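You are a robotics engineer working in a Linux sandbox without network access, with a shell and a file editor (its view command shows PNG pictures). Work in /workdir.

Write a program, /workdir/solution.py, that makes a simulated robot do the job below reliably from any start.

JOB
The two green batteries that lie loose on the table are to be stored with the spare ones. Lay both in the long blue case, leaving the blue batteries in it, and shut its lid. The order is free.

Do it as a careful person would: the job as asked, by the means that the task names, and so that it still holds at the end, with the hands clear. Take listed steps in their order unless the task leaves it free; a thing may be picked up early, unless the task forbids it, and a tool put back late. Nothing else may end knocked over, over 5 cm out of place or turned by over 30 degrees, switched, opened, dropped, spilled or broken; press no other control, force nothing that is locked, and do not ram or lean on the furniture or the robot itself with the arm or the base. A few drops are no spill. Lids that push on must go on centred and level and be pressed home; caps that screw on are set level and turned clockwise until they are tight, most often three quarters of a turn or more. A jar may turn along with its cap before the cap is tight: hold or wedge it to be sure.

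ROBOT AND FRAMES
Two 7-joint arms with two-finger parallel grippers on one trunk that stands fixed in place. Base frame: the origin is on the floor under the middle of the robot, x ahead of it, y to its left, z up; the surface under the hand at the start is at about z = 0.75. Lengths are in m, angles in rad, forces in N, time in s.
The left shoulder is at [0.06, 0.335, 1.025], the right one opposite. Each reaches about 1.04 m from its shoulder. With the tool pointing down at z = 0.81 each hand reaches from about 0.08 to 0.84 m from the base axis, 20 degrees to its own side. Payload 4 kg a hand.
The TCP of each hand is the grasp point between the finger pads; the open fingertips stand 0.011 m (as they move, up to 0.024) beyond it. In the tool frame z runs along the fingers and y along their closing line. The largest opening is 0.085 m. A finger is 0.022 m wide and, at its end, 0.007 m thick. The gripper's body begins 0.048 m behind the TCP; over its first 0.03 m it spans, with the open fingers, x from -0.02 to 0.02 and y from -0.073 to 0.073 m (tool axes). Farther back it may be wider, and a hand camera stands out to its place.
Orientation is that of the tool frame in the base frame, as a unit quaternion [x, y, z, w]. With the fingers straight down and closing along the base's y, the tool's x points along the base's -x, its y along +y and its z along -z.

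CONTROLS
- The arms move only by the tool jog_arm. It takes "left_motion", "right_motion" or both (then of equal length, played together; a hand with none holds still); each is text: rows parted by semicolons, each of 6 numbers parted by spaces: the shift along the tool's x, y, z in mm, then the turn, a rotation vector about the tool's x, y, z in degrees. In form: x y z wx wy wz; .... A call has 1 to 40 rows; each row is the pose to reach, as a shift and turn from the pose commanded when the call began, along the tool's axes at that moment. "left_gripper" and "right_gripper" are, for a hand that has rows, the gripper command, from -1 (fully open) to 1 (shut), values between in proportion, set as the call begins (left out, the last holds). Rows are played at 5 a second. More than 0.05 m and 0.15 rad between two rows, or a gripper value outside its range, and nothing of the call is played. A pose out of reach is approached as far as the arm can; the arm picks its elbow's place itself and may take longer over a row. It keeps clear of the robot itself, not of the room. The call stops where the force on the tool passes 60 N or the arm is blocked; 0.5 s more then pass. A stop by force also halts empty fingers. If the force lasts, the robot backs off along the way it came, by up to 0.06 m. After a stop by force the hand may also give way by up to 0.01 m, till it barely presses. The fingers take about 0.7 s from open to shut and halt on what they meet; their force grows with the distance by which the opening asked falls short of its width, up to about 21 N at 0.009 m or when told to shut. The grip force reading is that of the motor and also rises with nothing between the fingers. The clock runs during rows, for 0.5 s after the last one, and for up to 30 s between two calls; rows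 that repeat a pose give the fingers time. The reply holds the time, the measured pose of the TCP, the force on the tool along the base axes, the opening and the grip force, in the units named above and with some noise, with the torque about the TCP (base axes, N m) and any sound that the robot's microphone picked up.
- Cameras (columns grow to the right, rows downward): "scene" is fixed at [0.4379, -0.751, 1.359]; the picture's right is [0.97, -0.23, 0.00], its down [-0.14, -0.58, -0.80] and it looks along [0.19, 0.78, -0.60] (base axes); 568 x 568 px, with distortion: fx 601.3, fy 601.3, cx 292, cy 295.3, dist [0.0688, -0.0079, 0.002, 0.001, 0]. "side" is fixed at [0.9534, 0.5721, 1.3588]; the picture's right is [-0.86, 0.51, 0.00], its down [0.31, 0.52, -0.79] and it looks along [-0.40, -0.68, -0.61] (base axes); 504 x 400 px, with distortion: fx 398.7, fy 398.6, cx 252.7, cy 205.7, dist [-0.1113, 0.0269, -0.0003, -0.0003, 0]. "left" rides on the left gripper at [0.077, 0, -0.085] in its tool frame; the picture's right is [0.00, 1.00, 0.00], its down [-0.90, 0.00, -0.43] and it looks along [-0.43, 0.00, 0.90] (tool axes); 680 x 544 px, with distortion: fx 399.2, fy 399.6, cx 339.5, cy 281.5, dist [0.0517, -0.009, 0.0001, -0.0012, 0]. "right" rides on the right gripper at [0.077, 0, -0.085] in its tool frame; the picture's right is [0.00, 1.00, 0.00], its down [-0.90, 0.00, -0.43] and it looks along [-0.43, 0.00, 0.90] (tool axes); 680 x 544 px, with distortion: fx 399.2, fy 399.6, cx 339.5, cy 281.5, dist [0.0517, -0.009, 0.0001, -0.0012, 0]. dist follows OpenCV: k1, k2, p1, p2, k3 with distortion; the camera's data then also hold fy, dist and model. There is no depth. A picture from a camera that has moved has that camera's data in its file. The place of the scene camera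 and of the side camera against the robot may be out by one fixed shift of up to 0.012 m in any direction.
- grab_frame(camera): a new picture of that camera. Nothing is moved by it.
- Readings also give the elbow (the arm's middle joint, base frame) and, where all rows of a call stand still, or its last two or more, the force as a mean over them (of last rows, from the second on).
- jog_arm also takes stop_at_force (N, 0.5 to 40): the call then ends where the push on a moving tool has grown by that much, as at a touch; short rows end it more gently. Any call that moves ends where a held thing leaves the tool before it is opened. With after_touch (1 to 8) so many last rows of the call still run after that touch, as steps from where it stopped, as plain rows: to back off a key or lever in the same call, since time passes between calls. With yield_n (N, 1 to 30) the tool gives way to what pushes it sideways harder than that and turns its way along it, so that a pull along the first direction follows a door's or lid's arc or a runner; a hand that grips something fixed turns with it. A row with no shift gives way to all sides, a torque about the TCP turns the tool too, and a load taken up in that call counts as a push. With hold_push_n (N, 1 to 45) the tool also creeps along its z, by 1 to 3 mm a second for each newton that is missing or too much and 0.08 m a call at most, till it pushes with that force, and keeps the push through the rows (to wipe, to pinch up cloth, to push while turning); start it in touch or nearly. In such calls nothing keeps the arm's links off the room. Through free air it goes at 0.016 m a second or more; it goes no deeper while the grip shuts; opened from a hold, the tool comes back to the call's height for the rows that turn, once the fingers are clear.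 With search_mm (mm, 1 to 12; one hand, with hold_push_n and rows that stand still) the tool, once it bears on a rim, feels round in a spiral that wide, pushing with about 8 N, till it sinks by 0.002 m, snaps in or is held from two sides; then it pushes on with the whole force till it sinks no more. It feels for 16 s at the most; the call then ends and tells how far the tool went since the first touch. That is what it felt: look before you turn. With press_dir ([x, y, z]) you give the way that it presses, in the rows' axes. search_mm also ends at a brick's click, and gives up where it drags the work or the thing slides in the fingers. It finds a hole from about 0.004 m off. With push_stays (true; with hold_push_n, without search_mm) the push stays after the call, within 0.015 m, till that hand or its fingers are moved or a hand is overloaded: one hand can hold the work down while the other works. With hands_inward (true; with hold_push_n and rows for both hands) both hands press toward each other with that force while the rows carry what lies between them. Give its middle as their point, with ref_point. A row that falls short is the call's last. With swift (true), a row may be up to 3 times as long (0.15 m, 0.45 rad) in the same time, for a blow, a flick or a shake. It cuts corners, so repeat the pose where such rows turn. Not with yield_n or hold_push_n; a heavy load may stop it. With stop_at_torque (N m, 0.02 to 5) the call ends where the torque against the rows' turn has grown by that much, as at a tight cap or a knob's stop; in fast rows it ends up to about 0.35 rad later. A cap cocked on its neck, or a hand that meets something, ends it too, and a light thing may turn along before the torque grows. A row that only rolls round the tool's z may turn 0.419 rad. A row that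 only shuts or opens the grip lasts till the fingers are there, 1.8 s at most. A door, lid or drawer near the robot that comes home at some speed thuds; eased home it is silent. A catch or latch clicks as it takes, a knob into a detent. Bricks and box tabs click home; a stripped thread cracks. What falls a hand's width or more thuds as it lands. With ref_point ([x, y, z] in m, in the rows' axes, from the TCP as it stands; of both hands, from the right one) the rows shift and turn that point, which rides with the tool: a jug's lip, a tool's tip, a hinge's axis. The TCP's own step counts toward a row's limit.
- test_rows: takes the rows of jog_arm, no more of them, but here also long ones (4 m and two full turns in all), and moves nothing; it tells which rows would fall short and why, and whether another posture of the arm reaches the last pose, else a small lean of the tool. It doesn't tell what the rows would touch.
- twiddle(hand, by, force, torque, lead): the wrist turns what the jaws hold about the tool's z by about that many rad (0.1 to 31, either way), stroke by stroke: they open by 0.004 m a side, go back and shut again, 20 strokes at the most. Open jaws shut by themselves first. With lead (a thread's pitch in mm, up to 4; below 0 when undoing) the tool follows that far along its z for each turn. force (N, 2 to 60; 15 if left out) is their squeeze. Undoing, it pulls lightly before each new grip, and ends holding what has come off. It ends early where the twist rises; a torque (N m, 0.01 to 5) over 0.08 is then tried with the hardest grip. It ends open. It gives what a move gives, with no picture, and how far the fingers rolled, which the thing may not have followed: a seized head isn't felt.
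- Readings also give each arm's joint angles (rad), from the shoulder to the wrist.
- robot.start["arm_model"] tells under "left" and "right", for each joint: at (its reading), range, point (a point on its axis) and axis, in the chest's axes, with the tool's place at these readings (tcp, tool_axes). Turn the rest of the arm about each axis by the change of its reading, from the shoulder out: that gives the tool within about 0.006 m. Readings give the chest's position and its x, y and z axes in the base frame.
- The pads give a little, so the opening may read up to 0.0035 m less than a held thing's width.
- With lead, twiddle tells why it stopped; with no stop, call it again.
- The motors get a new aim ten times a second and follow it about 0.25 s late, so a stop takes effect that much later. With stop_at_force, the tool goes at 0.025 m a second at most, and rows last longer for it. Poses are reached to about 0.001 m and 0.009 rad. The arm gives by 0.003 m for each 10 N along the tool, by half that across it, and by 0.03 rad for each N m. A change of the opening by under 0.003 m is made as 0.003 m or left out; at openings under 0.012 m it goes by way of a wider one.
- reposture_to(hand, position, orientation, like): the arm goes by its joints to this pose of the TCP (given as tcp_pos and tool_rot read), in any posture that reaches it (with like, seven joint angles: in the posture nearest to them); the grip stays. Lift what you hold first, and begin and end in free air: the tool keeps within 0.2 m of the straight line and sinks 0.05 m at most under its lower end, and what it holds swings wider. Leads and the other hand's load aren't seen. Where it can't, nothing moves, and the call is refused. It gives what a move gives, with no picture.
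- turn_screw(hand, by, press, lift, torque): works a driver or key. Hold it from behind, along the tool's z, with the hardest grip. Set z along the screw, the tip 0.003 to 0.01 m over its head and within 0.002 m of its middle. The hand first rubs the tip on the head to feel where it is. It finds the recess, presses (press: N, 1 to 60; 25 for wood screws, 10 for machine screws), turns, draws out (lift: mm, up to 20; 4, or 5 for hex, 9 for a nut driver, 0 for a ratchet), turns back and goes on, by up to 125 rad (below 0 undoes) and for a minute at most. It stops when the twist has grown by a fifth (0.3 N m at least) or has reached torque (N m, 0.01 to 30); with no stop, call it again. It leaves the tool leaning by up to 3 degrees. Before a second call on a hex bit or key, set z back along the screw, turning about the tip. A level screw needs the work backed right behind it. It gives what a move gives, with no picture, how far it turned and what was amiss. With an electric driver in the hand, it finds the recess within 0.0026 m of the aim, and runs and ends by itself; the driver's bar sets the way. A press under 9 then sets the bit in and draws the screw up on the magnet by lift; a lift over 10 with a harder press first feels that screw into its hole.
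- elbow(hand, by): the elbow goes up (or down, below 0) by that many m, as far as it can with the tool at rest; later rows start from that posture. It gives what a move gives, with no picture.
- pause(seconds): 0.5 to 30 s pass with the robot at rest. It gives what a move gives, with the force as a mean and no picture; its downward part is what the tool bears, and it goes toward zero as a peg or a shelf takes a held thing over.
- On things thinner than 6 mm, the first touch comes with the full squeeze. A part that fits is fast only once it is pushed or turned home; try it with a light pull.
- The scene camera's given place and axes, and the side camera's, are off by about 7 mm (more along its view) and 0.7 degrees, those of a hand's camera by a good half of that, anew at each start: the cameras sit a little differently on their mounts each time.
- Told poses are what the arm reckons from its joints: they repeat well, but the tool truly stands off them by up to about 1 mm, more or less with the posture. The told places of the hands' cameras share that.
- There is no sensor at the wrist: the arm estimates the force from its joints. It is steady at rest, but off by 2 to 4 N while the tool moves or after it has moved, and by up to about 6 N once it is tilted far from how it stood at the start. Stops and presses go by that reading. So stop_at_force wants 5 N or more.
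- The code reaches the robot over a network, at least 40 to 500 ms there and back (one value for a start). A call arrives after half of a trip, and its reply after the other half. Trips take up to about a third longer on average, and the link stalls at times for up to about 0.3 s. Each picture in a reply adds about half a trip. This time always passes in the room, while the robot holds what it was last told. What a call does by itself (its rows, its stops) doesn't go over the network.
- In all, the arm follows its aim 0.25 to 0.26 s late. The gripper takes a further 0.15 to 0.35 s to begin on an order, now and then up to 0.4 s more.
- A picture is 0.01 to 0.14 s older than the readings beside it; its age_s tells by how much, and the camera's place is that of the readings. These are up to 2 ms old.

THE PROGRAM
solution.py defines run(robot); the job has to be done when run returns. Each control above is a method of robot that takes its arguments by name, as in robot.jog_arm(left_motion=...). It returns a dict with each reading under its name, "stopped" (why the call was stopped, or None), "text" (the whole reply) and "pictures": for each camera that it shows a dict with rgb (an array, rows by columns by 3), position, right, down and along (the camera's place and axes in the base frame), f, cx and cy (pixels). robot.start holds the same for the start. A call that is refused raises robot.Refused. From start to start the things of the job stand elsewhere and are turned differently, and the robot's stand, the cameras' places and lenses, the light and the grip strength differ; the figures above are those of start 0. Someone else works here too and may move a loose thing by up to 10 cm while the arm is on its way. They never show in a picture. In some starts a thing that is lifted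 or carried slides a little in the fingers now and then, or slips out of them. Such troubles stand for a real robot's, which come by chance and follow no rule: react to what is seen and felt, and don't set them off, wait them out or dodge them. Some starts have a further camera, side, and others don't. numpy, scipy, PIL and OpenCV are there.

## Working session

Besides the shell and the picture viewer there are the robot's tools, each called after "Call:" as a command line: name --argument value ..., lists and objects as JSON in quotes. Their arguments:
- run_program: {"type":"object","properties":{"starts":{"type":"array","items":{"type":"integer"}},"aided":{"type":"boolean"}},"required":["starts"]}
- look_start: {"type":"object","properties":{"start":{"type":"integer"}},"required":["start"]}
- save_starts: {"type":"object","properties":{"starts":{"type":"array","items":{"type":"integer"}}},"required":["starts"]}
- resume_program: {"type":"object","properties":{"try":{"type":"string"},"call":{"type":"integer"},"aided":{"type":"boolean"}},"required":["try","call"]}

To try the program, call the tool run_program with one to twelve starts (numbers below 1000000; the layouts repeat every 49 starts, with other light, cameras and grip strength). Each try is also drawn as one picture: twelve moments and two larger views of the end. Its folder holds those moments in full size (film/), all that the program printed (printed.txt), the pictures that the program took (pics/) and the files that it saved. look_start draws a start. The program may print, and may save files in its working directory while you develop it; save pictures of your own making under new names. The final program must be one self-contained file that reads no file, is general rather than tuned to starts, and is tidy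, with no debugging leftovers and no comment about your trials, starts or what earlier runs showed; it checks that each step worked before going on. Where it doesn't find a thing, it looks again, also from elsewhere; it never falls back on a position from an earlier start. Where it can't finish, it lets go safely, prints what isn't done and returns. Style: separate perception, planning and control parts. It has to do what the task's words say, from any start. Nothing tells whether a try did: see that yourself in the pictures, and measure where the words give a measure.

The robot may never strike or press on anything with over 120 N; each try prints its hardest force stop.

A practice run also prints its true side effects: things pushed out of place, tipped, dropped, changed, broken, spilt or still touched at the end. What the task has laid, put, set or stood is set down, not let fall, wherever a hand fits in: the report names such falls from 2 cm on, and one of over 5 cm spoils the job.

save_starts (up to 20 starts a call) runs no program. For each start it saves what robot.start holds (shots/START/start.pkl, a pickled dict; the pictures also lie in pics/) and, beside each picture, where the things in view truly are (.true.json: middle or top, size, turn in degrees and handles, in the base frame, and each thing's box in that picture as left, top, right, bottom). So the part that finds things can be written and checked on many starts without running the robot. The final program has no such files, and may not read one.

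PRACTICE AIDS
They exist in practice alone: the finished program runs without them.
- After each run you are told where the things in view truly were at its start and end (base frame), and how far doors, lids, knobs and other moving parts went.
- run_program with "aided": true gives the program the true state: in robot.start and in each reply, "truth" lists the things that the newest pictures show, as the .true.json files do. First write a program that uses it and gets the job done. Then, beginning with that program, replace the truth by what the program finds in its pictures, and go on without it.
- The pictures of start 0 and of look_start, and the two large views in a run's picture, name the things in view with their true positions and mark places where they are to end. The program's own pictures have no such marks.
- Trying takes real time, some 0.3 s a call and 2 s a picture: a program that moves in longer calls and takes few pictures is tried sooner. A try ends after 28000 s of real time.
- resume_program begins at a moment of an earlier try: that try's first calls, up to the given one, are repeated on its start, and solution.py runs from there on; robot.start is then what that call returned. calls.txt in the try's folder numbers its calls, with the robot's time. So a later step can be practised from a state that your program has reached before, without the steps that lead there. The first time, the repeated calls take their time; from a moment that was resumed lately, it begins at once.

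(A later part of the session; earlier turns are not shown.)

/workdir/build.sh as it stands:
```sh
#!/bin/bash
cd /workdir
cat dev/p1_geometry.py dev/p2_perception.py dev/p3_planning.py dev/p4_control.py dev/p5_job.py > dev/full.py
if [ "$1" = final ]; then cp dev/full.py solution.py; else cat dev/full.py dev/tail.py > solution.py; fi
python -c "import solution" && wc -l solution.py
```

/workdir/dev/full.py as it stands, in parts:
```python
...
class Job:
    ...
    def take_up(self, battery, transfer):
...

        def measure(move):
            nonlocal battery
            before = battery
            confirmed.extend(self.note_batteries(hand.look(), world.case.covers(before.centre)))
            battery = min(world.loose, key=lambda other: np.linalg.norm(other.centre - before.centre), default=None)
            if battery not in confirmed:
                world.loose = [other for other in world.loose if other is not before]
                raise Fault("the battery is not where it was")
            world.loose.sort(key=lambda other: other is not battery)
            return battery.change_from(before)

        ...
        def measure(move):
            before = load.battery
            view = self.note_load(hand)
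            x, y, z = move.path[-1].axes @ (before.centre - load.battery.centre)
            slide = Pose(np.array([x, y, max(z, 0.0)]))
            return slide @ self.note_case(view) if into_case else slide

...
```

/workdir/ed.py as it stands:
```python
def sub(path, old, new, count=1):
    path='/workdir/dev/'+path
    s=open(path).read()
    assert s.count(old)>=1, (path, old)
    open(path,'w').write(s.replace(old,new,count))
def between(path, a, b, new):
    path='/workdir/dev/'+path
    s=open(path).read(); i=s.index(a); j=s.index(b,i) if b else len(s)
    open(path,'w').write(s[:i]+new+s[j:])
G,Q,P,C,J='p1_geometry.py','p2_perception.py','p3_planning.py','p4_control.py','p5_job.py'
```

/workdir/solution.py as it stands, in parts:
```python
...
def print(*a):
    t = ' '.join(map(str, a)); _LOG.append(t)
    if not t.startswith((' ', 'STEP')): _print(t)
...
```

Call:
run_program --starts '[7001,7002,7003,7004,7005,7006,7007,7008,7009,7010,7011,7012]' --aided true

```text
start 7001: the program ran to its end; ended at 210 s after 91 calls; force stops 0; side effects: none; picture: runs/024_start7001/film.png
truly, at the start (base frame, m): remote battery middle [0.913, 0.009, 0.757], turned -129.0 degrees; blue case top [0.652, 0.253, 0.754], turned 174.0 degrees; remote battery middle [0.683, 0.139, 0.757], turned -55.0 degrees; blue case lid middle [0.648, 0.217, 0.809], turned to 79.9 degrees (shut 0.0, open 95.0); blue case middle [0.652, 0.253, 0.76], turned 174.0 degrees; new battery middle [0.72, 0.266, 0.761], turned 176.0 degrees; new battery middle [0.716, 0.25, 0.761], turned 173.0 degrees; new battery middle [0.708, 0.234, 0.761], turned -2.0 degrees
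truly, at the end (base frame, m): remote battery middle [0.627, 0.246, 0.761], turned 174.0 degrees; blue case top [0.652, 0.253, 0.754], turned 174.0 degrees; remote battery middle [0.614, 0.273, 0.761], turned 174.0 degrees; blue case lid middle [0.652, 0.254, 0.775], turned to -0.0 degrees (shut 0.0, open 95.0)
truly, parts that move: blue case lid turns from 0 (shut) to 95 (open) degrees: 79.9 at the start, -0 to 79.9 on the way, -0 at the end; reverse button slides from 0 (shut) to 2 (open) mm: -0 at the start, -0 to -0 on the way, -0 at the end; forward button slides from 0 (shut) to 2 (open) mm: -0 at the start, -0 to -0 on the way, -0 at the end; pink case lid turns from 0 (shut) to 95 (open) degrees: -0 at the start, -0 to -0 on the way, -0 at the end; clear case lid turns from 0 (shut) to 95 (open) degrees: -0 at the start, -0 to -0 on the way, -0 at the end
mode case_inspect [0]
INJECT case belief [ 0.004 -0.04   0.   ] 0.03
Looking again, as the case seems to have been moved.
Done: both green batteries lie in the case and its lid is shut.

start 7002: the program ran to its end; ended at 318 s after 122 calls; force stops 0; side effects: none; picture: runs/024_start7002/film.png
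truly, at the start (base frame, m): remote battery middle [0.583, -0.233, 0.757], turned -145.0 degrees; blue case top [0.43, 0.161, 0.754], turned -142.0 degrees; remote battery middle [0.767, 0.225, 0.757], turned 110.0 degrees; blue case lid middle [0.452, 0.133, 0.809], turned to 79.9 degrees (shut 0.0, open 95.0); new battery middle [0.469, 0.218, 0.761], turned -140.0 degrees; new battery middle [0.478, 0.204, 0.761], turned -143.0 degrees; new battery middle [0.484, 0.187, 0.761], turned 42.0 degrees; blue case middle [0.43, 0.161, 0.76], turned -142.0 degrees; remote control middle [0.612, 0.49, 0.763], turned -86.0 degrees; reverse button middle [0.647, 0.484, 0.777], slid to -0.0 (shut 0.0, open 0.002); plush bee middle [0.717, 0.367, 0.778]; forward button middle [0.646, 0.5, 0.777], slid to -0.0 (shut 0.0, open 0.002); plastic pot plant middle [0.614, 0.584, 0.823], turned -90.0 degrees
truly, at the end (base frame, m): remote battery middle [0.393, 0.146, 0.761], turned 38.0 degrees; blue case top [0.43, 0.161, 0.754], turned -142.0 degrees; remote battery middle [0.405, 0.13, 0.761], turned 39.0 degrees; blue case lid middle [0.43, 0.162, 0.775], turned to -0.0 degrees (shut 0.0, open 95.0); new battery middle [0.47, 0.218, 0.761], turned -140.0 degrees; plastic pot plant middle [0.614, 0.584, 0.823], turned -90.0 degrees; remote control middle [0.612, 0.49, 0.763], turned -86.0 degrees; new battery middle [0.478, 0.204, 0.761], turned -143.0 degrees; reverse button middle [0.647, 0.484, 0.777], slid to -0.0 (shut 0.0, open 0.002); forward button middle [0.646, 0.5, 0.777], slid to -0.0 (shut 0.0, open 0.002); new battery middle [0.484, 0.187, 0.761], turned 42.0 degrees; blue case middle [0.43, 0.161, 0.76], turned -142.0 degrees; notebook middle [0.63,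 -0.58, 0.756], turned -6.0 degrees
truly, parts that move: blue case lid turns from 0 (shut) to 95 (open) degrees: 79.9 at the start, -0 to 79.9 on the way, -0 at the end; reverse button slides from 0 (shut) to 2 (open) mm: -0 at the start, -0 to -0 on the way, -0 at the end; forward button slides from 0 (shut) to 2 (open) mm: -0 at the start, -0 to -0 on the way, -0 at the end; pink case lid turns from 0 (shut) to 95 (open) degrees: -0 at the start, -0 to -0 on the way, -0 at the end; clear case lid turns from 0 (shut) to 95 (open) degrees: -0 at the start, -0 to -0 on the way, -0 at the end
mode slip [1]
INJECT slip at leg 1 of 4
Looking again, as the battery has slipped out of the fingers.
Done: both green batteries lie in the case and its lid is shut.

start 7003: the program ran to its end; ended at 190 s after 112 calls; force stops 0; side effects: none; picture: runs/024_start7003/film.png
truly, at the start (base frame, m): remote battery middle [0.678, -0.07, 0.757], turned 0.0 degrees; blue case top [0.874, -0.04, 0.754], turned 117.0 degrees; remote battery middle [0.744, 0.304, 0.757], turned 158.0 degrees; blue case lid middle [0.842, -0.056, 0.809], turned to 79.9 degrees (shut 0.0, open 95.0)
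truly, at the end (base frame, m): remote battery middle [0.862, -0.011, 0.761], turned 29.0 degrees; blue case top [0.874, -0.04, 0.754], turned 117.0 degrees; remote battery middle [0.85, 0.001, 0.761], turned -152.0 degrees; blue case lid middle [0.875, -0.04, 0.775], turned to -0.0 degrees (shut 0.0, open 95.0)
truly, parts that move: blue case lid turns from 0 (shut) to 95 (open) degrees: 79.9 at the start, -0 to 90 on the way, -0 at the end; pink case lid turns from 0 (shut) to 95 (open) degrees: -0 at the start, -0 to -0 on the way, -0 at the end; tester cradle spring slides from 0 (shut) to 6 (open) mm: -0 at the start, -0 to -0 on the way, -0 at the end; test button slides from 0 (shut) to 3 (open) mm: -0 at the start, -0 to -0 on the way, -0 at the end; reverse button slides from 0 (shut) to 2 (open) mm: -0 at the start, -0 to -0 on the way, -0 at the end
mode case_lay [0]
INJECT case belief [-0.028 -0.037  0.   ] 0.34
Looking again, as the case seems to have been moved.
Done: both green batteries lie in the case and its lid is shut.

start 7004: the program ran to its end; ended at 201 s after 118 calls; force stops 0; side effects: none; picture: runs/024_start7004/film.png
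truly, at the start (base frame, m): remote battery middle [0.716, -0.232, 0.757], turned -45.0 degrees; blue case top [0.85, -0.03, 0.754], turned -18.0 degrees; remote battery middle [0.826, 0.201, 0.757], turned -88.0 degrees; blue case lid middle [0.861, 0.004, 0.809], turned to 79.9 degrees (shut 0.0, open 95.0); new battery middle [0.788, -0.015, 0.761], turned -19.0 degrees; new battery middle [0.799, 0.0, 0.761], turned 166.0 degrees; new battery middle [0.781, -0.029, 0.761], turned -16.0 degrees
truly, at the end (base frame, m): remote battery middle [0.899, -0.046, 0.761], turned 42.0 degrees; blue case top [0.85, -0.03, 0.754], turned -18.0 degrees; remote battery middle [0.855, -0.033, 0.761], turned -137.0 degrees; blue case lid middle [0.85, -0.031, 0.775], turned to -0.0 degrees (shut 0.0, open 95.0)
truly, parts that move: blue case lid turns from 0 (shut) to 95 (open) degrees: 79.9 at the start, -0 to 79.9 on the way, -0 at the end; pink case lid turns from 0 (shut) to 95 (open) degrees: -0 at the start, -0 to -0 on the way, -0 at the end; tester cradle spring slides from 0 (shut) to 6 (open) mm: -0 at the start, -0 to -0 on the way, -0 at the end; test button slides from 0 (shut) to 3 (open) mm: -0 at the start, -0 to -0 on the way, -0 at the end; reverse button slides from 0 (shut) to 2 (open) mm: -0 at the start, -0 to -0 on the way, -0 at the end
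mode case_lay [1]
INJECT case belief [0.081 0.013 0.   ] -0.38
Looking again, as the case seems to have been moved.
Done: both green batteries lie in the case and its lid is shut.

start 7005: the program ran to its end; ended at 263 s after 122 calls; force stops 0; side effects: none; picture: runs/024_start7005/film.png
truly, at the start (base frame, m): remote battery middle [0.759, -0.149, 0.757], turned -89.0 degrees; blue case top [0.636, -0.075, 0.754], turned -35.0 degrees; remote battery middle [0.908, 0.187, 0.757], turned 79.0 degrees; blue case lid middle [0.657, -0.046, 0.809], turned to 79.9 degrees (shut 0.0, open 95.0); new battery middle [0.596, -0.031, 0.761], turned 149.0 degrees; new battery middle [0.581, -0.042, 0.761], turned -36.0 degrees; new battery middle [0.57, -0.054, 0.761], turned -33.0 degrees; blue case middle [0.636, -0.075, 0.76], turned -35.0 degrees
truly, at the end (base frame, m): remote battery middle [0.686, -0.105, 0.761], turned -126.0 degrees; blue case top [0.636, -0.075, 0.754], turned -35.0 degrees; remote battery middle [0.641, -0.079, 0.761], turned 55.0 degrees; blue case lid middle [0.636, -0.076, 0.775], turned to -0.0 degrees (shut 0.0, open 95.0)
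truly, parts that move: blue case lid turns from 0 (shut) to 95 (open) degrees: 79.9 at the start, -0 to 79.9 on the way, -0 at the end; test button slides from 0 (shut) to 3 (open) mm: -0 at the start, -0 to -0 on the way, -0 at the end; pink case lid turns from 0 (shut) to 95 (open) degrees: -0 at the start, -0 to -0 on the way, -0 at the end; clear case lid turns from 0 (shut) to 95 (open) degrees: -0 at the start, -0 to -0 on the way, -0 at the end
mode slip [1]
INJECT slip at leg 2 of 4
Looking again, as the battery has slipped out of the fingers.
Done: both green batteries lie in the case and its lid is shut.

start 7006: the program ran to its end; ended at 171 s after 96 calls; force stops 0; side effects: none; picture: runs/024_start7006/film.png
truly, at the start (base frame, m): remote battery middle [0.702, -0.285, 0.757], turned 70.0 degrees; blue case top [0.767, 0.027, 0.754], turned -49.0 degrees; remote battery middle [0.638, 0.154, 0.757], turned 161.0 degrees; blue case lid middle [0.794, 0.051, 0.809], turned to 79.9 degrees (shut 0.0, open 95.0); new battery middle [0.708, 0.063, 0.761], turned -47.0 degrees; new battery middle [0.722, 0.072, 0.761], turned -50.0 degrees; new battery middle [0.738, 0.079, 0.761], turned 135.0 degrees
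truly, at the end (base frame, m): remote battery middle [0.795, 0.015, 0.761], turned 132.0 degrees; blue case top [0.767, 0.027, 0.754], turned -49.0 degrees; remote battery middle [0.771, -0.003, 0.761], turned 132.0 degrees; blue case lid middle [0.767, 0.026, 0.775], turned to -0.0 degrees (shut 0.0, open 95.0)
truly, parts that move: blue case lid turns from 0 (shut) to 95 (open) degrees: 79.9 at the start, -0 to 79.9 on the way, -0 at the end; test button slides from 0 (shut) to 3 (open) mm: -0 at the start, -0 to -0 on the way, -0 at the end
mode case_inspect [1]
INJECT case belief [0.034 0.076 0.   ] -0.23
Looking again, as the case seems to have been moved.
Done: both green batteries lie in the case and its lid is shut.

start 7007: the program ran to its end; ended at 164 s after 97 calls; force stops 0; side effects: none; picture: runs/024_start7007/film.png
truly, at the start (base frame, m): remote battery middle [0.774, -0.313, 0.757], turned 136.0 degrees; blue case top [0.58, -0.136, 0.754], turned 173.0 degrees; remote battery middle [0.765, 0.234, 0.757], turned 109.0 degrees; blue case lid middle [0.575, -0.172, 0.809], turned to 79.9 degrees (shut 0.0, open 95.0); blue case middle [0.58, -0.136, 0.76], turned 173.0 degrees; new battery middle [0.636, -0.156, 0.761], turned -3.0 degrees; new battery middle [0.644, -0.14, 0.761], turned 172.0 degrees; new battery middle [0.648, -0.124, 0.761], turned 175.0 degrees
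truly, at the end (base frame, m): remote battery middle [0.54, -0.144, 0.761], turned -7.0 degrees; blue case top [0.581, -0.136, 0.754], turned 173.0 degrees; remote battery middle [0.559, -0.119, 0.761], turned -8.0 degrees; blue case lid middle [0.581, -0.135, 0.775], turned to -0.0 degrees (shut 0.0, open 95.0)
truly, parts that move: blue case lid turns from 0 (shut) to 95 (open) degrees: 79.9 at the start, -0 to 79.9 on the way, -0 at the end; test button slides from 0 (shut) to 3 (open) mm: -0 at the start, -0 to -0 on the way, -0 at the end; pink case lid turns from 0 (shut) to 95 (open) degrees: -0 at the start, -0 to -0 on the way, -0 at the end
mode case_inspect [1]
INJECT case belief [0.009 0.037 0.   ] -0.24
Looking again, as the case seems to have been moved.
Done: both green batteries lie in the case and its lid is shut.

start 7008: the program ran to its end; ended at 243 s after 110 calls; force stops 0; side effects: none; picture: runs/024_start7008/film.png
truly, at the start (base frame, m): remote battery middle [0.667, -0.171, 0.757], turned -49.0 degrees; blue case top [0.54, -0.051, 0.754], turned 5.0 degrees; remote battery middle [0.798, 0.251, 0.757], turned 179.0 degrees; blue case lid middle [0.537, -0.015, 0.809], turned to 79.9 degrees (shut 0.0, open 95.0); new battery middle [0.476, -0.077, 0.761], turned 7.0 degrees; new battery middle [0.477, -0.061, 0.761], turned 4.0 degrees; new battery middle [0.481, -0.043, 0.761], turned -171.0 degrees; blue case middle [0.54, -0.051, 0.76], turned 5.0 degrees; notebook middle [0.78, -0.43, 0.756], turned -6.0 degrees
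truly, at the end (base frame, m): remote battery middle [0.58, -0.062, 0.761], turned -174.0 degrees; blue case top [0.54, -0.052, 0.754], turned 5.0 degrees; remote battery middle [0.578, -0.03, 0.761], turned -175.0 degrees; blue case lid middle [0.54, -0.052, 0.775], turned to -0.0 degrees (shut 0.0, open 95.0)
truly, parts that move: blue case lid turns from 0 (shut) to 95 (open) degrees: 79.9 at the start, -0 to 79.9 on the way, -0 at the end; pink case lid turns from 0 (shut) to 95 (open) degrees: -0 at the start, -0 to -0 on the way, -0 at the end; clear case lid turns from 0 (shut) to 95 (open) degrees: -0 at the start, -0 to -0 on the way, -0 at the end
mode case_shut [1]
INJECT case belief [0.018 0.03  0.   ] 0.14
Done: both green batteries lie in the case and its lid is shut.

start 7009: the program ran to its end; ended at 293 s after 137 calls; force stops 0; side effects: none; picture: runs/024_start7009/film.png
truly, at the start (base frame, m): remote battery middle [0.821, -0.282, 0.757], turned -132.0 degrees; blue case top [0.744, -0.047, 0.754], turned 50.0 degrees; remote battery middle [0.965, 0.219, 0.757], turned -142.0 degrees; blue case lid middle [0.716, -0.024, 0.809], turned to 79.9 degrees (shut 0.0, open 95.0); new battery middle [0.697, -0.083, 0.761], turned -126.0 degrees; new battery middle [0.706, -0.099, 0.761], turned 49.0 degrees; blue case middle [0.744, -0.047, 0.76], turned 50.0 degrees; new battery middle [0.717, -0.111, 0.761], turned 52.0 degrees
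truly, at the end (base frame, m): remote battery middle [0.783, -0.001, 0.761], turned -54.0 degrees; blue case top [0.744, -0.047, 0.754], turned 50.0 degrees; remote battery middle [0.756, -0.035, 0.761], turned -39.0 degrees; blue case lid middle [0.745, -0.048, 0.775], turned to -0.0 degrees (shut 0.0, open 95.0)
truly, parts that move: blue case lid turns from 0 (shut) to 95 (open) degrees: 79.9 at the start, -0 to 91.6 on the way, -0 at the end; pink case lid turns from 0 (shut) to 95 (open) degrees: -0 at the start, -0 to -0 on the way, -0 at the end; clear case lid turns from 0 (shut) to 95 (open) degrees: -0 at the start, -0 to -0 on the way, -0 at the end; test button slides from 0 (shut) to 3 (open) mm: -0 at the start, -0 to -0 on the way, -0 at the end
mode battery [1]
INJECT battery belief [0.034 0.012 0.   ]
Done: both green batteries lie in the case and its lid is shut.

start 7010: the program ran to its end; ended at 186 s after 103 calls; force stops 0; side effects: none; picture: runs/024_start7010/film.png
truly, at the start (base frame, m): remote battery middle [0.93, 0.025, 0.757], turned 74.0 degrees; blue case top [0.627, -0.094, 0.754], turned 88.0 degrees; remote battery middle [0.617, 0.083, 0.757], turned -6.0 degrees; blue case lid middle [0.591, -0.093, 0.809], turned to 79.9 degrees (shut 0.0, open 95.0); new battery middle [0.612, -0.152, 0.761], turned -88.0 degrees; new battery middle [0.629, -0.158, 0.761], turned 87.0 degrees; new battery middle [0.645, -0.161, 0.761], turned 90.0 degrees; blue case middle [0.627, -0.094, 0.76], turned 88.0 degrees
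truly, at the end (base frame, m): remote battery middle [0.62, -0.073, 0.761], turned 103.0 degrees; blue case top [0.627, -0.094, 0.754], turned 88.0 degrees; remote battery middle [0.642, -0.055, 0.761], turned -93.0 degrees; blue case lid middle [0.628, -0.094, 0.775], turned to -0.0 degrees (shut 0.0, open 95.0)
truly, parts that move: blue case lid turns from 0 (shut) to 95 (open) degrees: 79.9 at the start, -0 to 92 on the way, -0 at the end; pink case lid turns from 0 (shut) to 95 (open) degrees: -0 at the start, -0 to -0 on the way, -0 at the end
mode case_shut [0]
INJECT case belief [0.04 0.04 0.  ] 0.32
Done: both green batteries lie in the case and its lid is shut.

start 7011: the program ran to its end; ended at 262 s after 136 calls; force stops 0; side effects: none; picture: runs/024_start7011/film.png
truly, at the start (base frame, m): remote battery middle [0.729, -0.176, 0.757], turned -114.0 degrees; blue case top [0.927, 0.004, 0.754], turned 109.0 degrees; remote battery middle [0.758, 0.188, 0.757], turned 49.0 degrees; blue case lid middle [0.893, -0.008, 0.809], turned to 79.9 degrees (shut 0.0, open 95.0)
truly, at the end (base frame, m): remote battery middle [0.919, 0.025, 0.761], turned 25.0 degrees; blue case top [0.927, 0.004, 0.754], turned 109.0 degrees; remote battery middle [0.913, 0.039, 0.761], turned 25.0 degrees; blue case lid middle [0.928, 0.004, 0.775], turned to -0.0 degrees (shut 0.0, open 95.0)
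truly, parts that move: blue case lid turns from 0 (shut) to 95 (open) degrees: 79.9 at the start, -0 to 89.7 on the way, -0 at the end; pink case lid turns from 0 (shut) to 95 (open) degrees: -0 at the start, -0 to -0 on the way, -0 at the end; clear case lid turns from 0 (shut) to 95 (open) degrees: -0 at the start, -0 to -0 on the way, -0 at the end
mode case_inspect [0]
INJECT case belief [ 0.035 -0.034  0.   ] -0.25
Looking again, as the case seems to have been moved.
Done: both green batteries lie in the case and its lid is shut.

start 7012: the program ran to its end; ended at 219 s after 123 calls; force stops 0; side effects: none; picture: runs/024_start7012/film.png
truly, at the start (base frame, m): remote battery middle [0.692, -0.19, 0.757], turned 68.0 degrees; blue case top [0.698, 0.029, 0.754], turned -119.0 degrees; remote battery middle [0.799, 0.409, 0.757], turned 7.0 degrees; blue case lid middle [0.73, 0.011, 0.809], turned to 79.9 degrees (shut 0.0, open 95.0); blue case middle [0.698, 0.029, 0.76], turned -119.0 degrees; new battery middle [0.712, 0.096, 0.761], turned -117.0 degrees; new battery middle [0.725, 0.087, 0.761], turned -120.0 degrees; new battery middle [0.737, 0.073, 0.761], turned 65.0 degrees
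truly, at the end (base frame, m): remote battery middle [0.67, 0.0, 0.761], turned 61.0 degrees; blue case top [0.698, 0.029, 0.754], turned -119.0 degrees; remote battery middle [0.696, -0.009, 0.761], turned -118.0 degrees; blue case lid middle [0.697, 0.029, 0.775], turned to -0.0 degrees (shut 0.0, open 95.0)
truly, parts that move: blue case lid turns from 0 (shut) to 95 (open) degrees: 79.9 at the start, -0 to 79.9 on the way, -0 at the end; pink case lid turns from 0 (shut) to 95 (open) degrees: -0 at the start, -0 to -0 on the way, -0 at the end; reverse button slides from 0 (shut) to 2 (open) mm: -0 at the start, -0 to -0 on the way, -0 at the end; forward button slides from 0 (shut) to 2 (open) mm: -0 at the start, -0 to -0 on the way, -0 at the end; clear case lid turns from 0 (shut) to 95 (open) degrees: -0 at the start, -0 to -0 on the way, -0 at the end
mode case_lay [0]
INJECT case belief [-0.055 -0.037  0.   ] 0.18
Looking again, as the case seems to have been moved.
Done: both green batteries lie in the case and its lid is shut.
```

```bash
cd /workdir && python - <<'EOF'
from ed import *
sub(J,'''        def measure(move):
            nonlocal battery''','''        def measure(_):
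            nonlocal battery''')
EOF
./build.sh final && cmp solution.py dev/full.py && grep -n -E "open\(|pickle|truth|import |print\(" solution.py; awk 'length>120' solution.py; ls runs | grep -o 'start[0-9]*' | sort -u | wc -l; python -c "
import numpy as np
r=np.random.default_rng(20261225).integers(100000,999999,48);print(r.tolist(),(r%49).tolist())"
```

```text
1640 solution.py
12:from contextlib import suppress
13:from dataclasses import dataclass, field, replace
14:from functools import cache, partial
15:from itertools import islice, product
17:import cv2
18:import numpy as np
19:from scipy.ndimage import map_coordinates
20:from scipy.spatial.transform import Rotation
599:def lies_in_the_open(view, battery):
1312:                    print(f"Looking again, as {fault}.")
1385:                     if lies_in_the_open(view, battery)
1632:            print(f"Not done: {missing} of the green batteries could not be seen to lie in the case.")
1634:            print("Not done: the lid could not be heard and seen to be shut.")
1636:            print("Done: both green batteries lie in the case and its lid is shut.")
157
[725240, 767491, 106422, 999866, 688185, 848223, 570216, 638890, 137853, 188192, 954134, 944305, 520741, 839951, 537305, 340704, 644332, 176792, 171049, 686256, 514404, 510280, 269710, 199607, 876079, 337913, 118035, 144193, 131143, 815885, 541218, 407593, 922847, 861579, 877752, 286843, 146579, 876233, 444084, 782221, 763703, 501908, 640644, 237348, 376876, 401849, 450871, 318904] [40, 4, 43, 21, 29, 33, 3, 28, 16, 32, 6, 26, 18, 42, 20, 7, 31, 0, 39, 11, 2, 43, 14, 30, 8, 9, 43, 35, 19, 35, 13, 11, 30, 12, 15, 46, 20, 15, 46, 34, 38, 1, 18, 41, 17, 0, 22, 12]
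```

Call:
run_program --starts '[725240,767491,106422,999866,688185,848223,570216,638890,137853,188192,954134,944305]'

```text
start 725240: the program ran to its end; ended at 191 s after 108 calls; force stops 0; side effects: none; picture: runs/025_start725240/film.png
truly, at the start (base frame, m): remote battery middle [0.928, -0.196, 0.757], turned -51.0 degrees; blue case top [0.789, -0.038, 0.754], turned -46.0 degrees; remote battery middle [0.837, 0.409, 0.757], turned -25.0 degrees; blue case lid middle [0.815, -0.013, 0.809], turned to 79.9 degrees (shut 0.0, open 95.0); new battery middle [0.729, -0.004, 0.761], turned -44.0 degrees; new battery middle [0.742, 0.005, 0.761], turned -47.0 degrees; blue case middle [0.789, -0.038, 0.76], turned -46.0 degrees; new battery middle [0.758, 0.013, 0.761], turned 138.0 degrees
truly, at the end (base frame, m): remote battery middle [0.793, -0.066, 0.761], turned -46.0 degrees; blue case top [0.789, -0.038, 0.754], turned -46.0 degrees; remote battery middle [0.814, -0.047, 0.761], turned -46.0 degrees; blue case lid middle [0.789, -0.039, 0.775], turned to -0.0 degrees (shut 0.0, open 95.0)
truly, parts that move: blue case lid turns from 0 (shut) to 95 (open) degrees: 79.9 at the start, -0 to 79.9 on the way, -0 at the end; pink case lid turns from 0 (shut) to 95 (open) degrees: -0 at the start, -0 to -0 on the way, -0 at the end; tester cradle spring slides from 0 (shut) to 6 (open) mm: -0 at the start, -0 to -0 on the way, -0 at the end; test button slides from 0 (shut) to 3 (open) mm: -0 at the start, -0 to -0 on the way, -0 at the end; tester needle turns from -50 (shut) to 50 (open) degrees: -50 at the start, -50 to -50 on the way, -50 at the end; clear case lid turns from 0 (shut) to 95 (open) degrees: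 -0 at the start, -0 to -0 on the way, -0 at the end
Done: both green batteries lie in the case and its lid is shut.

start 767491: the program ran to its end; ended at 247 s after 121 calls; force stops 0; side effects: none; picture: runs/025_start767491/film.png
truly, at the start (base frame, m): remote battery middle [0.729, -0.176, 0.757], turned -114.0 degrees; blue case top [0.927, 0.004, 0.754], turned 109.0 degrees; remote battery middle [0.758, 0.188, 0.757], turned 49.0 degrees; blue case lid middle [0.893, -0.008, 0.809], turned to 79.9 degrees (shut 0.0, open 95.0)
truly, at the end (base frame, m): remote battery middle [0.942, -0.015, 0.761], turned 23.0 degrees; blue case top [0.927, 0.004, 0.754], turned 109.0 degrees; remote battery middle [0.922, 0.047, 0.761], turned -129.0 degrees; blue case lid middle [0.928, 0.004, 0.775], turned to -0.0 degrees (shut 0.0, open 95.0)
truly, parts that move: blue case lid turns from 0 (shut) to 95 (open) degrees: 79.9 at the start, -0 to 92.3 on the way, -0 at the end; pink case lid turns from 0 (shut) to 95 (open) degrees: -0 at the start, -0 to -0 on the way, -0 at the end; clear case lid turns from 0 (shut) to 95 (open) degrees: -0 at the start, -0 to -0 on the way, -0 at the end
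Done: both green batteries lie in the case and its lid is shut.

start 106422: the program ran to its end; ended at 178 s after 80 calls; force stops 0; side effects: none; picture: runs/025_start106422/film.png
truly, at the start (base frame, m): remote battery middle [0.913, 0.009, 0.757], turned -129.0 degrees; blue case top [0.652, 0.253, 0.754], turned 174.0 degrees; remote battery middle [0.683, 0.139, 0.757], turned -55.0 degrees; blue case lid middle [0.648, 0.217, 0.809], turned to 79.9 degrees (shut 0.0, open 95.0); blue case middle [0.652, 0.253, 0.76], turned 174.0 degrees; new battery middle [0.72, 0.266, 0.761], turned 176.0 degrees; new battery middle [0.716, 0.25, 0.761], turned 173.0 degrees; new battery middle [0.708, 0.234, 0.761], turned -2.0 degrees
truly, at the end (base frame, m): remote battery middle [0.609, 0.254, 0.761], turned 174.0 degrees; blue case top [0.653, 0.253, 0.754], turned 174.0 degrees; remote battery middle [0.614, 0.275, 0.761], turned 174.0 degrees; blue case lid middle [0.653, 0.254, 0.775], turned to -0.0 degrees (shut 0.0, open 95.0)
truly, parts that move: blue case lid turns from 0 (shut) to 95 (open) degrees: 79.9 at the start, -0 to 79.9 on the way, -0 at the end; reverse button slides from 0 (shut) to 2 (open) mm: -0 at the start, -0 to -0 on the way, -0 at the end; forward button slides from 0 (shut) to 2 (open) mm: -0 at the start, -0 to -0 on the way, -0 at the end; pink case lid turns from 0 (shut) to 95 (open) degrees: -0 at the start, -0 to -0 on the way, -0 at the end
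Done: both green batteries lie in the case and its lid is shut.

start 999866: the program ran to its end; ended at 162 s after 90 calls; force stops 0; side effects: none; picture: runs/025_start999866/film.png
truly, at the start (base frame, m): remote battery middle [0.683, -0.228, 0.757], turned 13.0 degrees; blue case top [0.751, 0.109, 0.754], turned 90.0 degrees; remote battery middle [0.585, 0.209, 0.757], turned -3.0 degrees; blue case lid middle [0.715, 0.109, 0.809], turned to 79.9 degrees (shut 0.0, open 95.0)
truly, at the end (base frame, m): remote battery middle [0.743, 0.133, 0.761], turned 105.0 degrees; blue case top [0.752, 0.109, 0.754], turned 90.0 degrees; remote battery middle [0.769, 0.152, 0.761], turned -90.0 degrees; blue case lid middle [0.753, 0.109, 0.775], turned to -0.0 degrees (shut 0.0, open 95.0)
truly, parts that move: blue case lid turns from 0 (shut) to 95 (open) degrees: 79.9 at the start, -0 to 92 on the way, -0 at the end; pink case lid turns from 0 (shut) to 95 (open) degrees: -0 at the start, -0 to -0 on the way, -0 at the end; reverse button slides from 0 (shut) to 2 (open) mm: -0 at the start, -0 to -0 on the way, -0 at the end; tester cradle spring slides from 0 (shut) to 6 (open) mm: -0 at the start, -0 to -0 on the way, -0 at the end; test button slides from 0 (shut) to 3 (open) mm: -0 at the start, -0 to -0 on the way, -0 at the end
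Done: both green batteries lie in the case and its lid is shut.

start 688185: the program ran to its end; ended at 142 s after 85 calls; force stops 0; side effects: none; picture: runs/025_start688185/film.png
truly, at the start (base frame, m): remote battery middle [0.664, -0.091, 0.757], turned -23.0 degrees; blue case top [0.812, 0.02, 0.754], turned -37.0 degrees; remote battery middle [0.543, 0.209, 0.757], turned 22.0 degrees; blue case lid middle [0.834, 0.049, 0.809], turned to 79.9 degrees (shut 0.0, open 95.0); new battery middle [0.747, 0.044, 0.761], turned -35.0 degrees; new battery middle [0.758, 0.055, 0.761], turned -38.0 degrees; new battery middle [0.773, 0.065, 0.761], turned 147.0 degrees; blue case middle [0.812, 0.02, 0.76], turned -37.0 degrees
truly, at the end (base frame, m): remote battery middle [0.843, 0.012, 0.761], turned -37.0 degrees; blue case top [0.812, 0.02, 0.754], turned -37.0 degrees; remote battery middle [0.819, -0.006, 0.761], turned -37.0 degrees; blue case lid middle [0.812, 0.019, 0.775], turned to -0.0 degrees (shut 0.0, open 95.0)
truly, parts that move: blue case lid turns from 0 (shut) to 95 (open) degrees: 79.9 at the start, -0 to 79.9 on the way, -0 at the end; pink case lid turns from 0 (shut) to 95 (open) degrees: -0 at the start, -0 to -0 on the way, -0 at the end; tester cradle spring slides from 0 (shut) to 6 (open) mm: -0 at the start, -0 to -0 on the way, -0 at the end
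Done: both green batteries lie in the case and its lid is shut.

start 848223: the program ran to its end; ended at 161 s after 81 calls; force stops 0; side effects: none; picture: runs/025_start848223/film.png
truly, at the start (base frame, m): remote battery middle [0.855, -0.086, 0.757], turned 112.0 degrees; blue case top [0.68, -0.022, 0.754], turned -125.0 degrees; remote battery middle [0.788, 0.331, 0.757], turned 76.0 degrees; blue case lid middle [0.71, -0.043, 0.809], turned to 79.9 degrees (shut 0.0, open 95.0); new battery middle [0.702, 0.043, 0.761], turned -123.0 degrees; new battery middle [0.713, 0.033, 0.761], turned -126.0 degrees; blue case middle [0.68, -0.022, 0.76], turned -125.0 degrees; new battery middle [0.724, 0.018, 0.761], turned 59.0 degrees
truly, at the end (base frame, m): remote battery middle [0.646, -0.042, 0.761], turned 55.0 degrees; blue case top [0.68, -0.022, 0.754], turned -125.0 degrees; remote battery middle [0.67, -0.059, 0.761], turned 55.0 degrees; blue case lid middle [0.679, -0.022, 0.775], turned to -0.0 degrees (shut 0.0, open 95.0)
truly, parts that move: blue case lid turns from 0 (shut) to 95 (open) degrees: 79.9 at the start, -0 to 79.9 on the way, -0 at the end; pink case lid turns from 0 (shut) to 95 (open) degrees: -0 at the start, -0 to -0 on the way, -0 at the end
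Done: both green batteries lie in the case and its lid is shut.

start 570216: the program ran to its end; ended at 186 s after 101 calls; force stops 0; side effects: none; picture: runs/025_start570216/film.png
truly, at the start (base frame, m): remote battery middle [0.93, 0.025, 0.757], turned 74.0 degrees; blue case top [0.627, -0.094, 0.754], turned 88.0 degrees; remote battery middle [0.617, 0.083, 0.757], turned -6.0 degrees; blue case lid middle [0.591, -0.093, 0.809], turned to 79.9 degrees (shut 0.0, open 95.0); new battery middle [0.612, -0.152, 0.761], turned -88.0 degrees; new battery middle [0.629, -0.158, 0.761], turned 87.0 degrees; blue case middle [0.627, -0.094, 0.76], turned 88.0 degrees; new battery middle [0.645, -0.161, 0.761], turned 90.0 degrees
truly, at the end (base frame, m): remote battery middle [0.613, -0.046, 0.761], turned 89.0 degrees; blue case top [0.628, -0.094, 0.754], turned 88.0 degrees; remote battery middle [0.646, -0.067, 0.761], turned -92.0 degrees; blue case lid middle [0.629, -0.094, 0.775], turned to -0.0 degrees (shut 0.0, open 95.0)
truly, parts that move: blue case lid turns from 0 (shut) to 95 (open) degrees: 79.9 at the start, -0 to 91.4 on the way, -0 at the end; pink case lid turns from 0 (shut) to 95 (open) degrees: -0 at the start, -0 to -0 on the way, -0 at the end
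Done: both green batteries lie in the case and its lid is shut.

start 638890: the program ran to its end; ended at 218 s after 96 calls; force stops 0; side effects: none; picture: runs/025_start638890/film.png
truly, at the start (base frame, m): remote battery middle [0.685, -0.145, 0.757], turned 96.0 degrees; blue case top [0.614, 0.051, 0.754], turned 73.0 degrees; remote battery middle [0.615, 0.212, 0.757], turned 137.0 degrees; blue case lid middle [0.58, 0.062, 0.809], turned to 79.9 degrees (shut 0.0, open 95.0); new battery middle [0.585, -0.001, 0.761], turned -103.0 degrees; new battery middle [0.599, -0.011, 0.761], turned 72.0 degrees; new battery middle [0.614, -0.018, 0.761], turned 75.0 degrees; blue case middle [0.614, 0.051, 0.76], turned 73.0 degrees
truly, at the end (base frame, m): remote battery middle [0.609, 0.077, 0.761], turned 72.0 degrees; blue case top [0.615, 0.05, 0.754], turned 73.0 degrees; remote battery middle [0.641, 0.091, 0.761], turned 71.0 degrees; blue case lid middle [0.616, 0.05, 0.775], turned to -0.0 degrees (shut 0.0, open 95.0)
truly, parts that move: blue case lid turns from 0 (shut) to 95 (open) degrees: 79.9 at the start, -0 to 92.1 on the way, -0 at the end; pink case lid turns from 0 (shut) to 95 (open) degrees: -0 at the start, -0 to -0 on the way, -0 at the end
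Done: both green batteries lie in the case and its lid is shut.

start 137853: the program ran to its end; ended at 167 s after 77 calls; force stops 0; side effects: none; picture: runs/025_start137853/film.png
truly, at the start (base frame, m): remote battery middle [0.643, -0.163, 0.757], turned 10.0 degrees; blue case top [0.797, 0.113, 0.754], turned 178.0 degrees; remote battery middle [0.642, -0.047, 0.757], turned 161.0 degrees; blue case lid middle [0.796, 0.077, 0.809], turned to 79.9 degrees (shut 0.0, open 95.0)
truly, at the end (base frame, m): remote battery middle [0.758, 0.125, 0.761], turned -1.0 degrees; blue case top [0.797, 0.113, 0.754], turned 178.0 degrees; remote battery middle [0.753, 0.096, 0.761], turned 179.0 degrees; blue case lid middle [0.797, 0.114, 0.775], turned to -0.0 degrees (shut 0.0, open 95.0)
truly, parts that move: blue case lid turns from 0 (shut) to 95 (open) degrees: 79.9 at the start, -0 to 79.9 on the way, -0 at the end; pink case lid turns from 0 (shut) to 95 (open) degrees: -0 at the start, -0 to -0 on the way, -0 at the end; tester cradle spring slides from 0 (shut) to 6 (open) mm: -0 at the start, -0 to -0 on the way, -0 at the end; test button slides from 0 (shut) to 3 (open) mm: -0 at the start, -0 to -0 on the way, -0 at the end
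Done: both green batteries lie in the case and its lid is shut.

start 188192: the program ran to its end; ended at 181 s after 80 calls; force stops 0; side effects: none; picture: runs/025_start188192/film.png
truly, at the start (base frame, m): remote battery middle [0.683, -0.24, 0.757], turned -128.0 degrees; blue case top [0.584, 0.11, 0.754], turned -174.0 degrees; remote battery middle [0.782, 0.332, 0.757], turned -3.0 degrees; blue case lid middle [0.588, 0.074, 0.809], turned to 79.9 degrees (shut 0.0, open 95.0); blue case middle [0.584, 0.11, 0.76], turned -174.0 degrees; new battery middle [0.643, 0.103, 0.761], turned 10.0 degrees; new battery middle [0.647, 0.121, 0.761], turned -175.0 degrees; new battery middle [0.647, 0.137, 0.761], turned -172.0 degrees
truly, at the end (base frame, m): remote battery middle [0.539, 0.119, 0.761], turned 7.0 degrees; blue case top [0.584, 0.11, 0.754], turned -174.0 degrees; remote battery middle [0.551, 0.089, 0.761], turned -173.0 degrees; blue case lid middle [0.584, 0.111, 0.775], turned to -0.0 degrees (shut 0.0, open 95.0)
truly, parts that move: blue case lid turns from 0 (shut) to 95 (open) degrees: 79.9 at the start, -0 to 79.9 on the way, -0 at the end; pink case lid turns from 0 (shut) to 95 (open) degrees: -0 at the start, -0 to -0 on the way, -0 at the end; reverse button slides from 0 (shut) to 2 (open) mm: -0 at the start, -0 to -0 on the way, -0 at the end; forward button slides from 0 (shut) to 2 (open) mm: -0 at the start, -0 to -0 on the way, -0 at the end
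Done: both green batteries lie in the case and its lid is shut.

start 954134: the program ran to its end; ended at 188 s after 85 calls; force stops 0; side effects: none; picture: runs/025_start954134/film.png
truly, at the start (base frame, m): remote battery middle [0.834, -0.149, 0.757], turned -26.0 degrees; blue case top [0.685, 0.009, 0.754], turned 164.0 degrees; remote battery middle [0.768, 0.254, 0.757], turned -65.0 degrees; blue case lid middle [0.675, -0.026, 0.809], turned to 79.9 degrees (shut 0.0, open 95.0); blue case middle [0.685, 0.009, 0.76], turned 164.0 degrees; new battery middle [0.737, -0.02, 0.761], turned -12.0 degrees; new battery middle [0.748, -0.005, 0.761], turned 163.0 degrees; new battery middle [0.754, 0.01, 0.761], turned 166.0 degrees
truly, at the end (base frame, m): remote battery middle [0.65, 0.041, 0.761], turned 164.0 degrees; blue case top [0.686, 0.01, 0.754], turned 164.0 degrees; remote battery middle [0.644, 0.012, 0.761], turned 164.0 degrees; blue case lid middle [0.686, 0.01, 0.775], turned to -0.0 degrees (shut 0.0, open 95.0)
truly, parts that move: blue case lid turns from 0 (shut) to 95 (open) degrees: 79.9 at the start, -0 to 79.9 on the way, -0 at the end; pink case lid turns from 0 (shut) to 95 (open) degrees: -0 at the start, -0 to -0 on the way, -0 at the end
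Done: both green batteries lie in the case and its lid is shut.

start 944305: the program ran to its end; ended at 149 s after 86 calls; force stops 0; side effects: none; picture: runs/025_start944305/film.png
truly, at the start (base frame, m): remote battery middle [0.615, -0.129, 0.757], turned -69.0 degrees; blue case top [0.72, 0.009, 0.754], turned -78.0 degrees; remote battery middle [0.731, 0.379, 0.757], turned 57.0 degrees; blue case lid middle [0.755, 0.016, 0.809], turned to 79.9 degrees (shut 0.0, open 95.0); new battery middle [0.687, 0.069, 0.761], turned -76.0 degrees; new battery middle [0.703, 0.071, 0.761], turned -79.0 degrees; new battery middle [0.721, 0.068, 0.761], turned 106.0 degrees; blue case middle [0.72, 0.009, 0.76], turned -78.0 degrees; remote control middle [0.812, 0.59, 0.763], turned -86.0 degrees
truly, at the end (base frame, m): remote battery middle [0.716, -0.032, 0.761], turned 102.0 degrees; blue case top [0.72, 0.009, 0.754], turned -78.0 degrees; remote battery middle [0.746, -0.031, 0.761], turned 101.0 degrees; blue case lid middle [0.719, 0.009, 0.775], turned to -0.0 degrees (shut 0.0, open 95.0)
truly, parts that move: blue case lid turns from 0 (shut) to 95 (open) degrees: 79.9 at the start, -0 to 79.9 on the way, -0 at the end; pink case lid turns from 0 (shut) to 95 (open) degrees: -0 at the start, -0 to -0 on the way, -0 at the end
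Done: both green batteries lie in the case and its lid is shut.
```

```bash
cd /workdir && cat endsheet.py; ls runs/025_start725240 runs/025_start725240/pics | head -60; cat > end2.py <<'EOF'
import sys,glob,cv2,numpy as np
ims=[]
for d in sorted(glob.glob(f'runs/{sys.argv[1]}_*')):
    f=[p for p in sorted(glob.glob(d+'/pics/*.png')) if 'left' in p or 'right' in p][-1]
    im=cv2.resize(cv2.imread(f)[40:480,90:590],(375,330))
    cv2.putText(im,d.split('_')[-1],(5,20),0,0.6,(0,0,255),2);ims.append(im)
while len(ims)%4: ims.append(ims[0]*0)
cv2.imwrite('pics/end.png',np.vstack([np.hstack(ims[i:i+4]) for i in range(0,len(ims),4)]))
EOF
python end2.py 025
```

```text
import sys,glob,pickle,cv2,numpy as np,os
tiles=[]
for d in sorted(glob.glob('runs/'+sys.argv[1]+'*')):
    fs=sorted(f for f in glob.glob(d+'/pics/*.png') if f.endswith(('left.png','right.png')))
    im=cv2.imread(fs[-1]); im=(255*(im/255.)**0.8).astype(np.uint8)
    im=cv2.resize(im[60:500,90:590],(375,330),interpolation=cv2.INTER_AREA); cv2.putText(im,d.split('_')[-1],(5,20),0,0.6,(0,0,255),2); tiles.append(im)
while len(tiles)%4: tiles.append(tiles[0]*0)
cv2.imwrite('pics/end.png',np.vstack([np.hstack(tiles[i:i+4]) for i in range(0,len(tiles),4)]))
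runs/025_start725240:
calls.txt
film
film.png
pics
printed.txt
solution.py

runs/025_start725240/pics:
000_left.json
000_left.png
000_right.json
000_right.png
000_scene.json
000_scene.png
000_side.json
000_side.png
007_right.json
007_right.png
008_scene.json
008_scene.png
013_right.json
013_right.png
016_right.json
016_right.png
021_right.json
021_right.png
023_scene.json
023_scene.png
029_right.json
029_right.png
039_right.json
039_right.png
040_scene.json
040_scene.png
048_left.json
048_left.png
051_left.json
051_left.png
056_left.json
056_left.png
058_scene.json
058_scene.png
064_left.json
064_left.png
070_scene.json
070_scene.png
078_right.json
078_right.png
081_right.json
081_right.png
086_right.json
086_right.png
088_scene.json
088_scene.png
094_right.json
094_right.png
103_right.json
103_right.png
111_left.json
```

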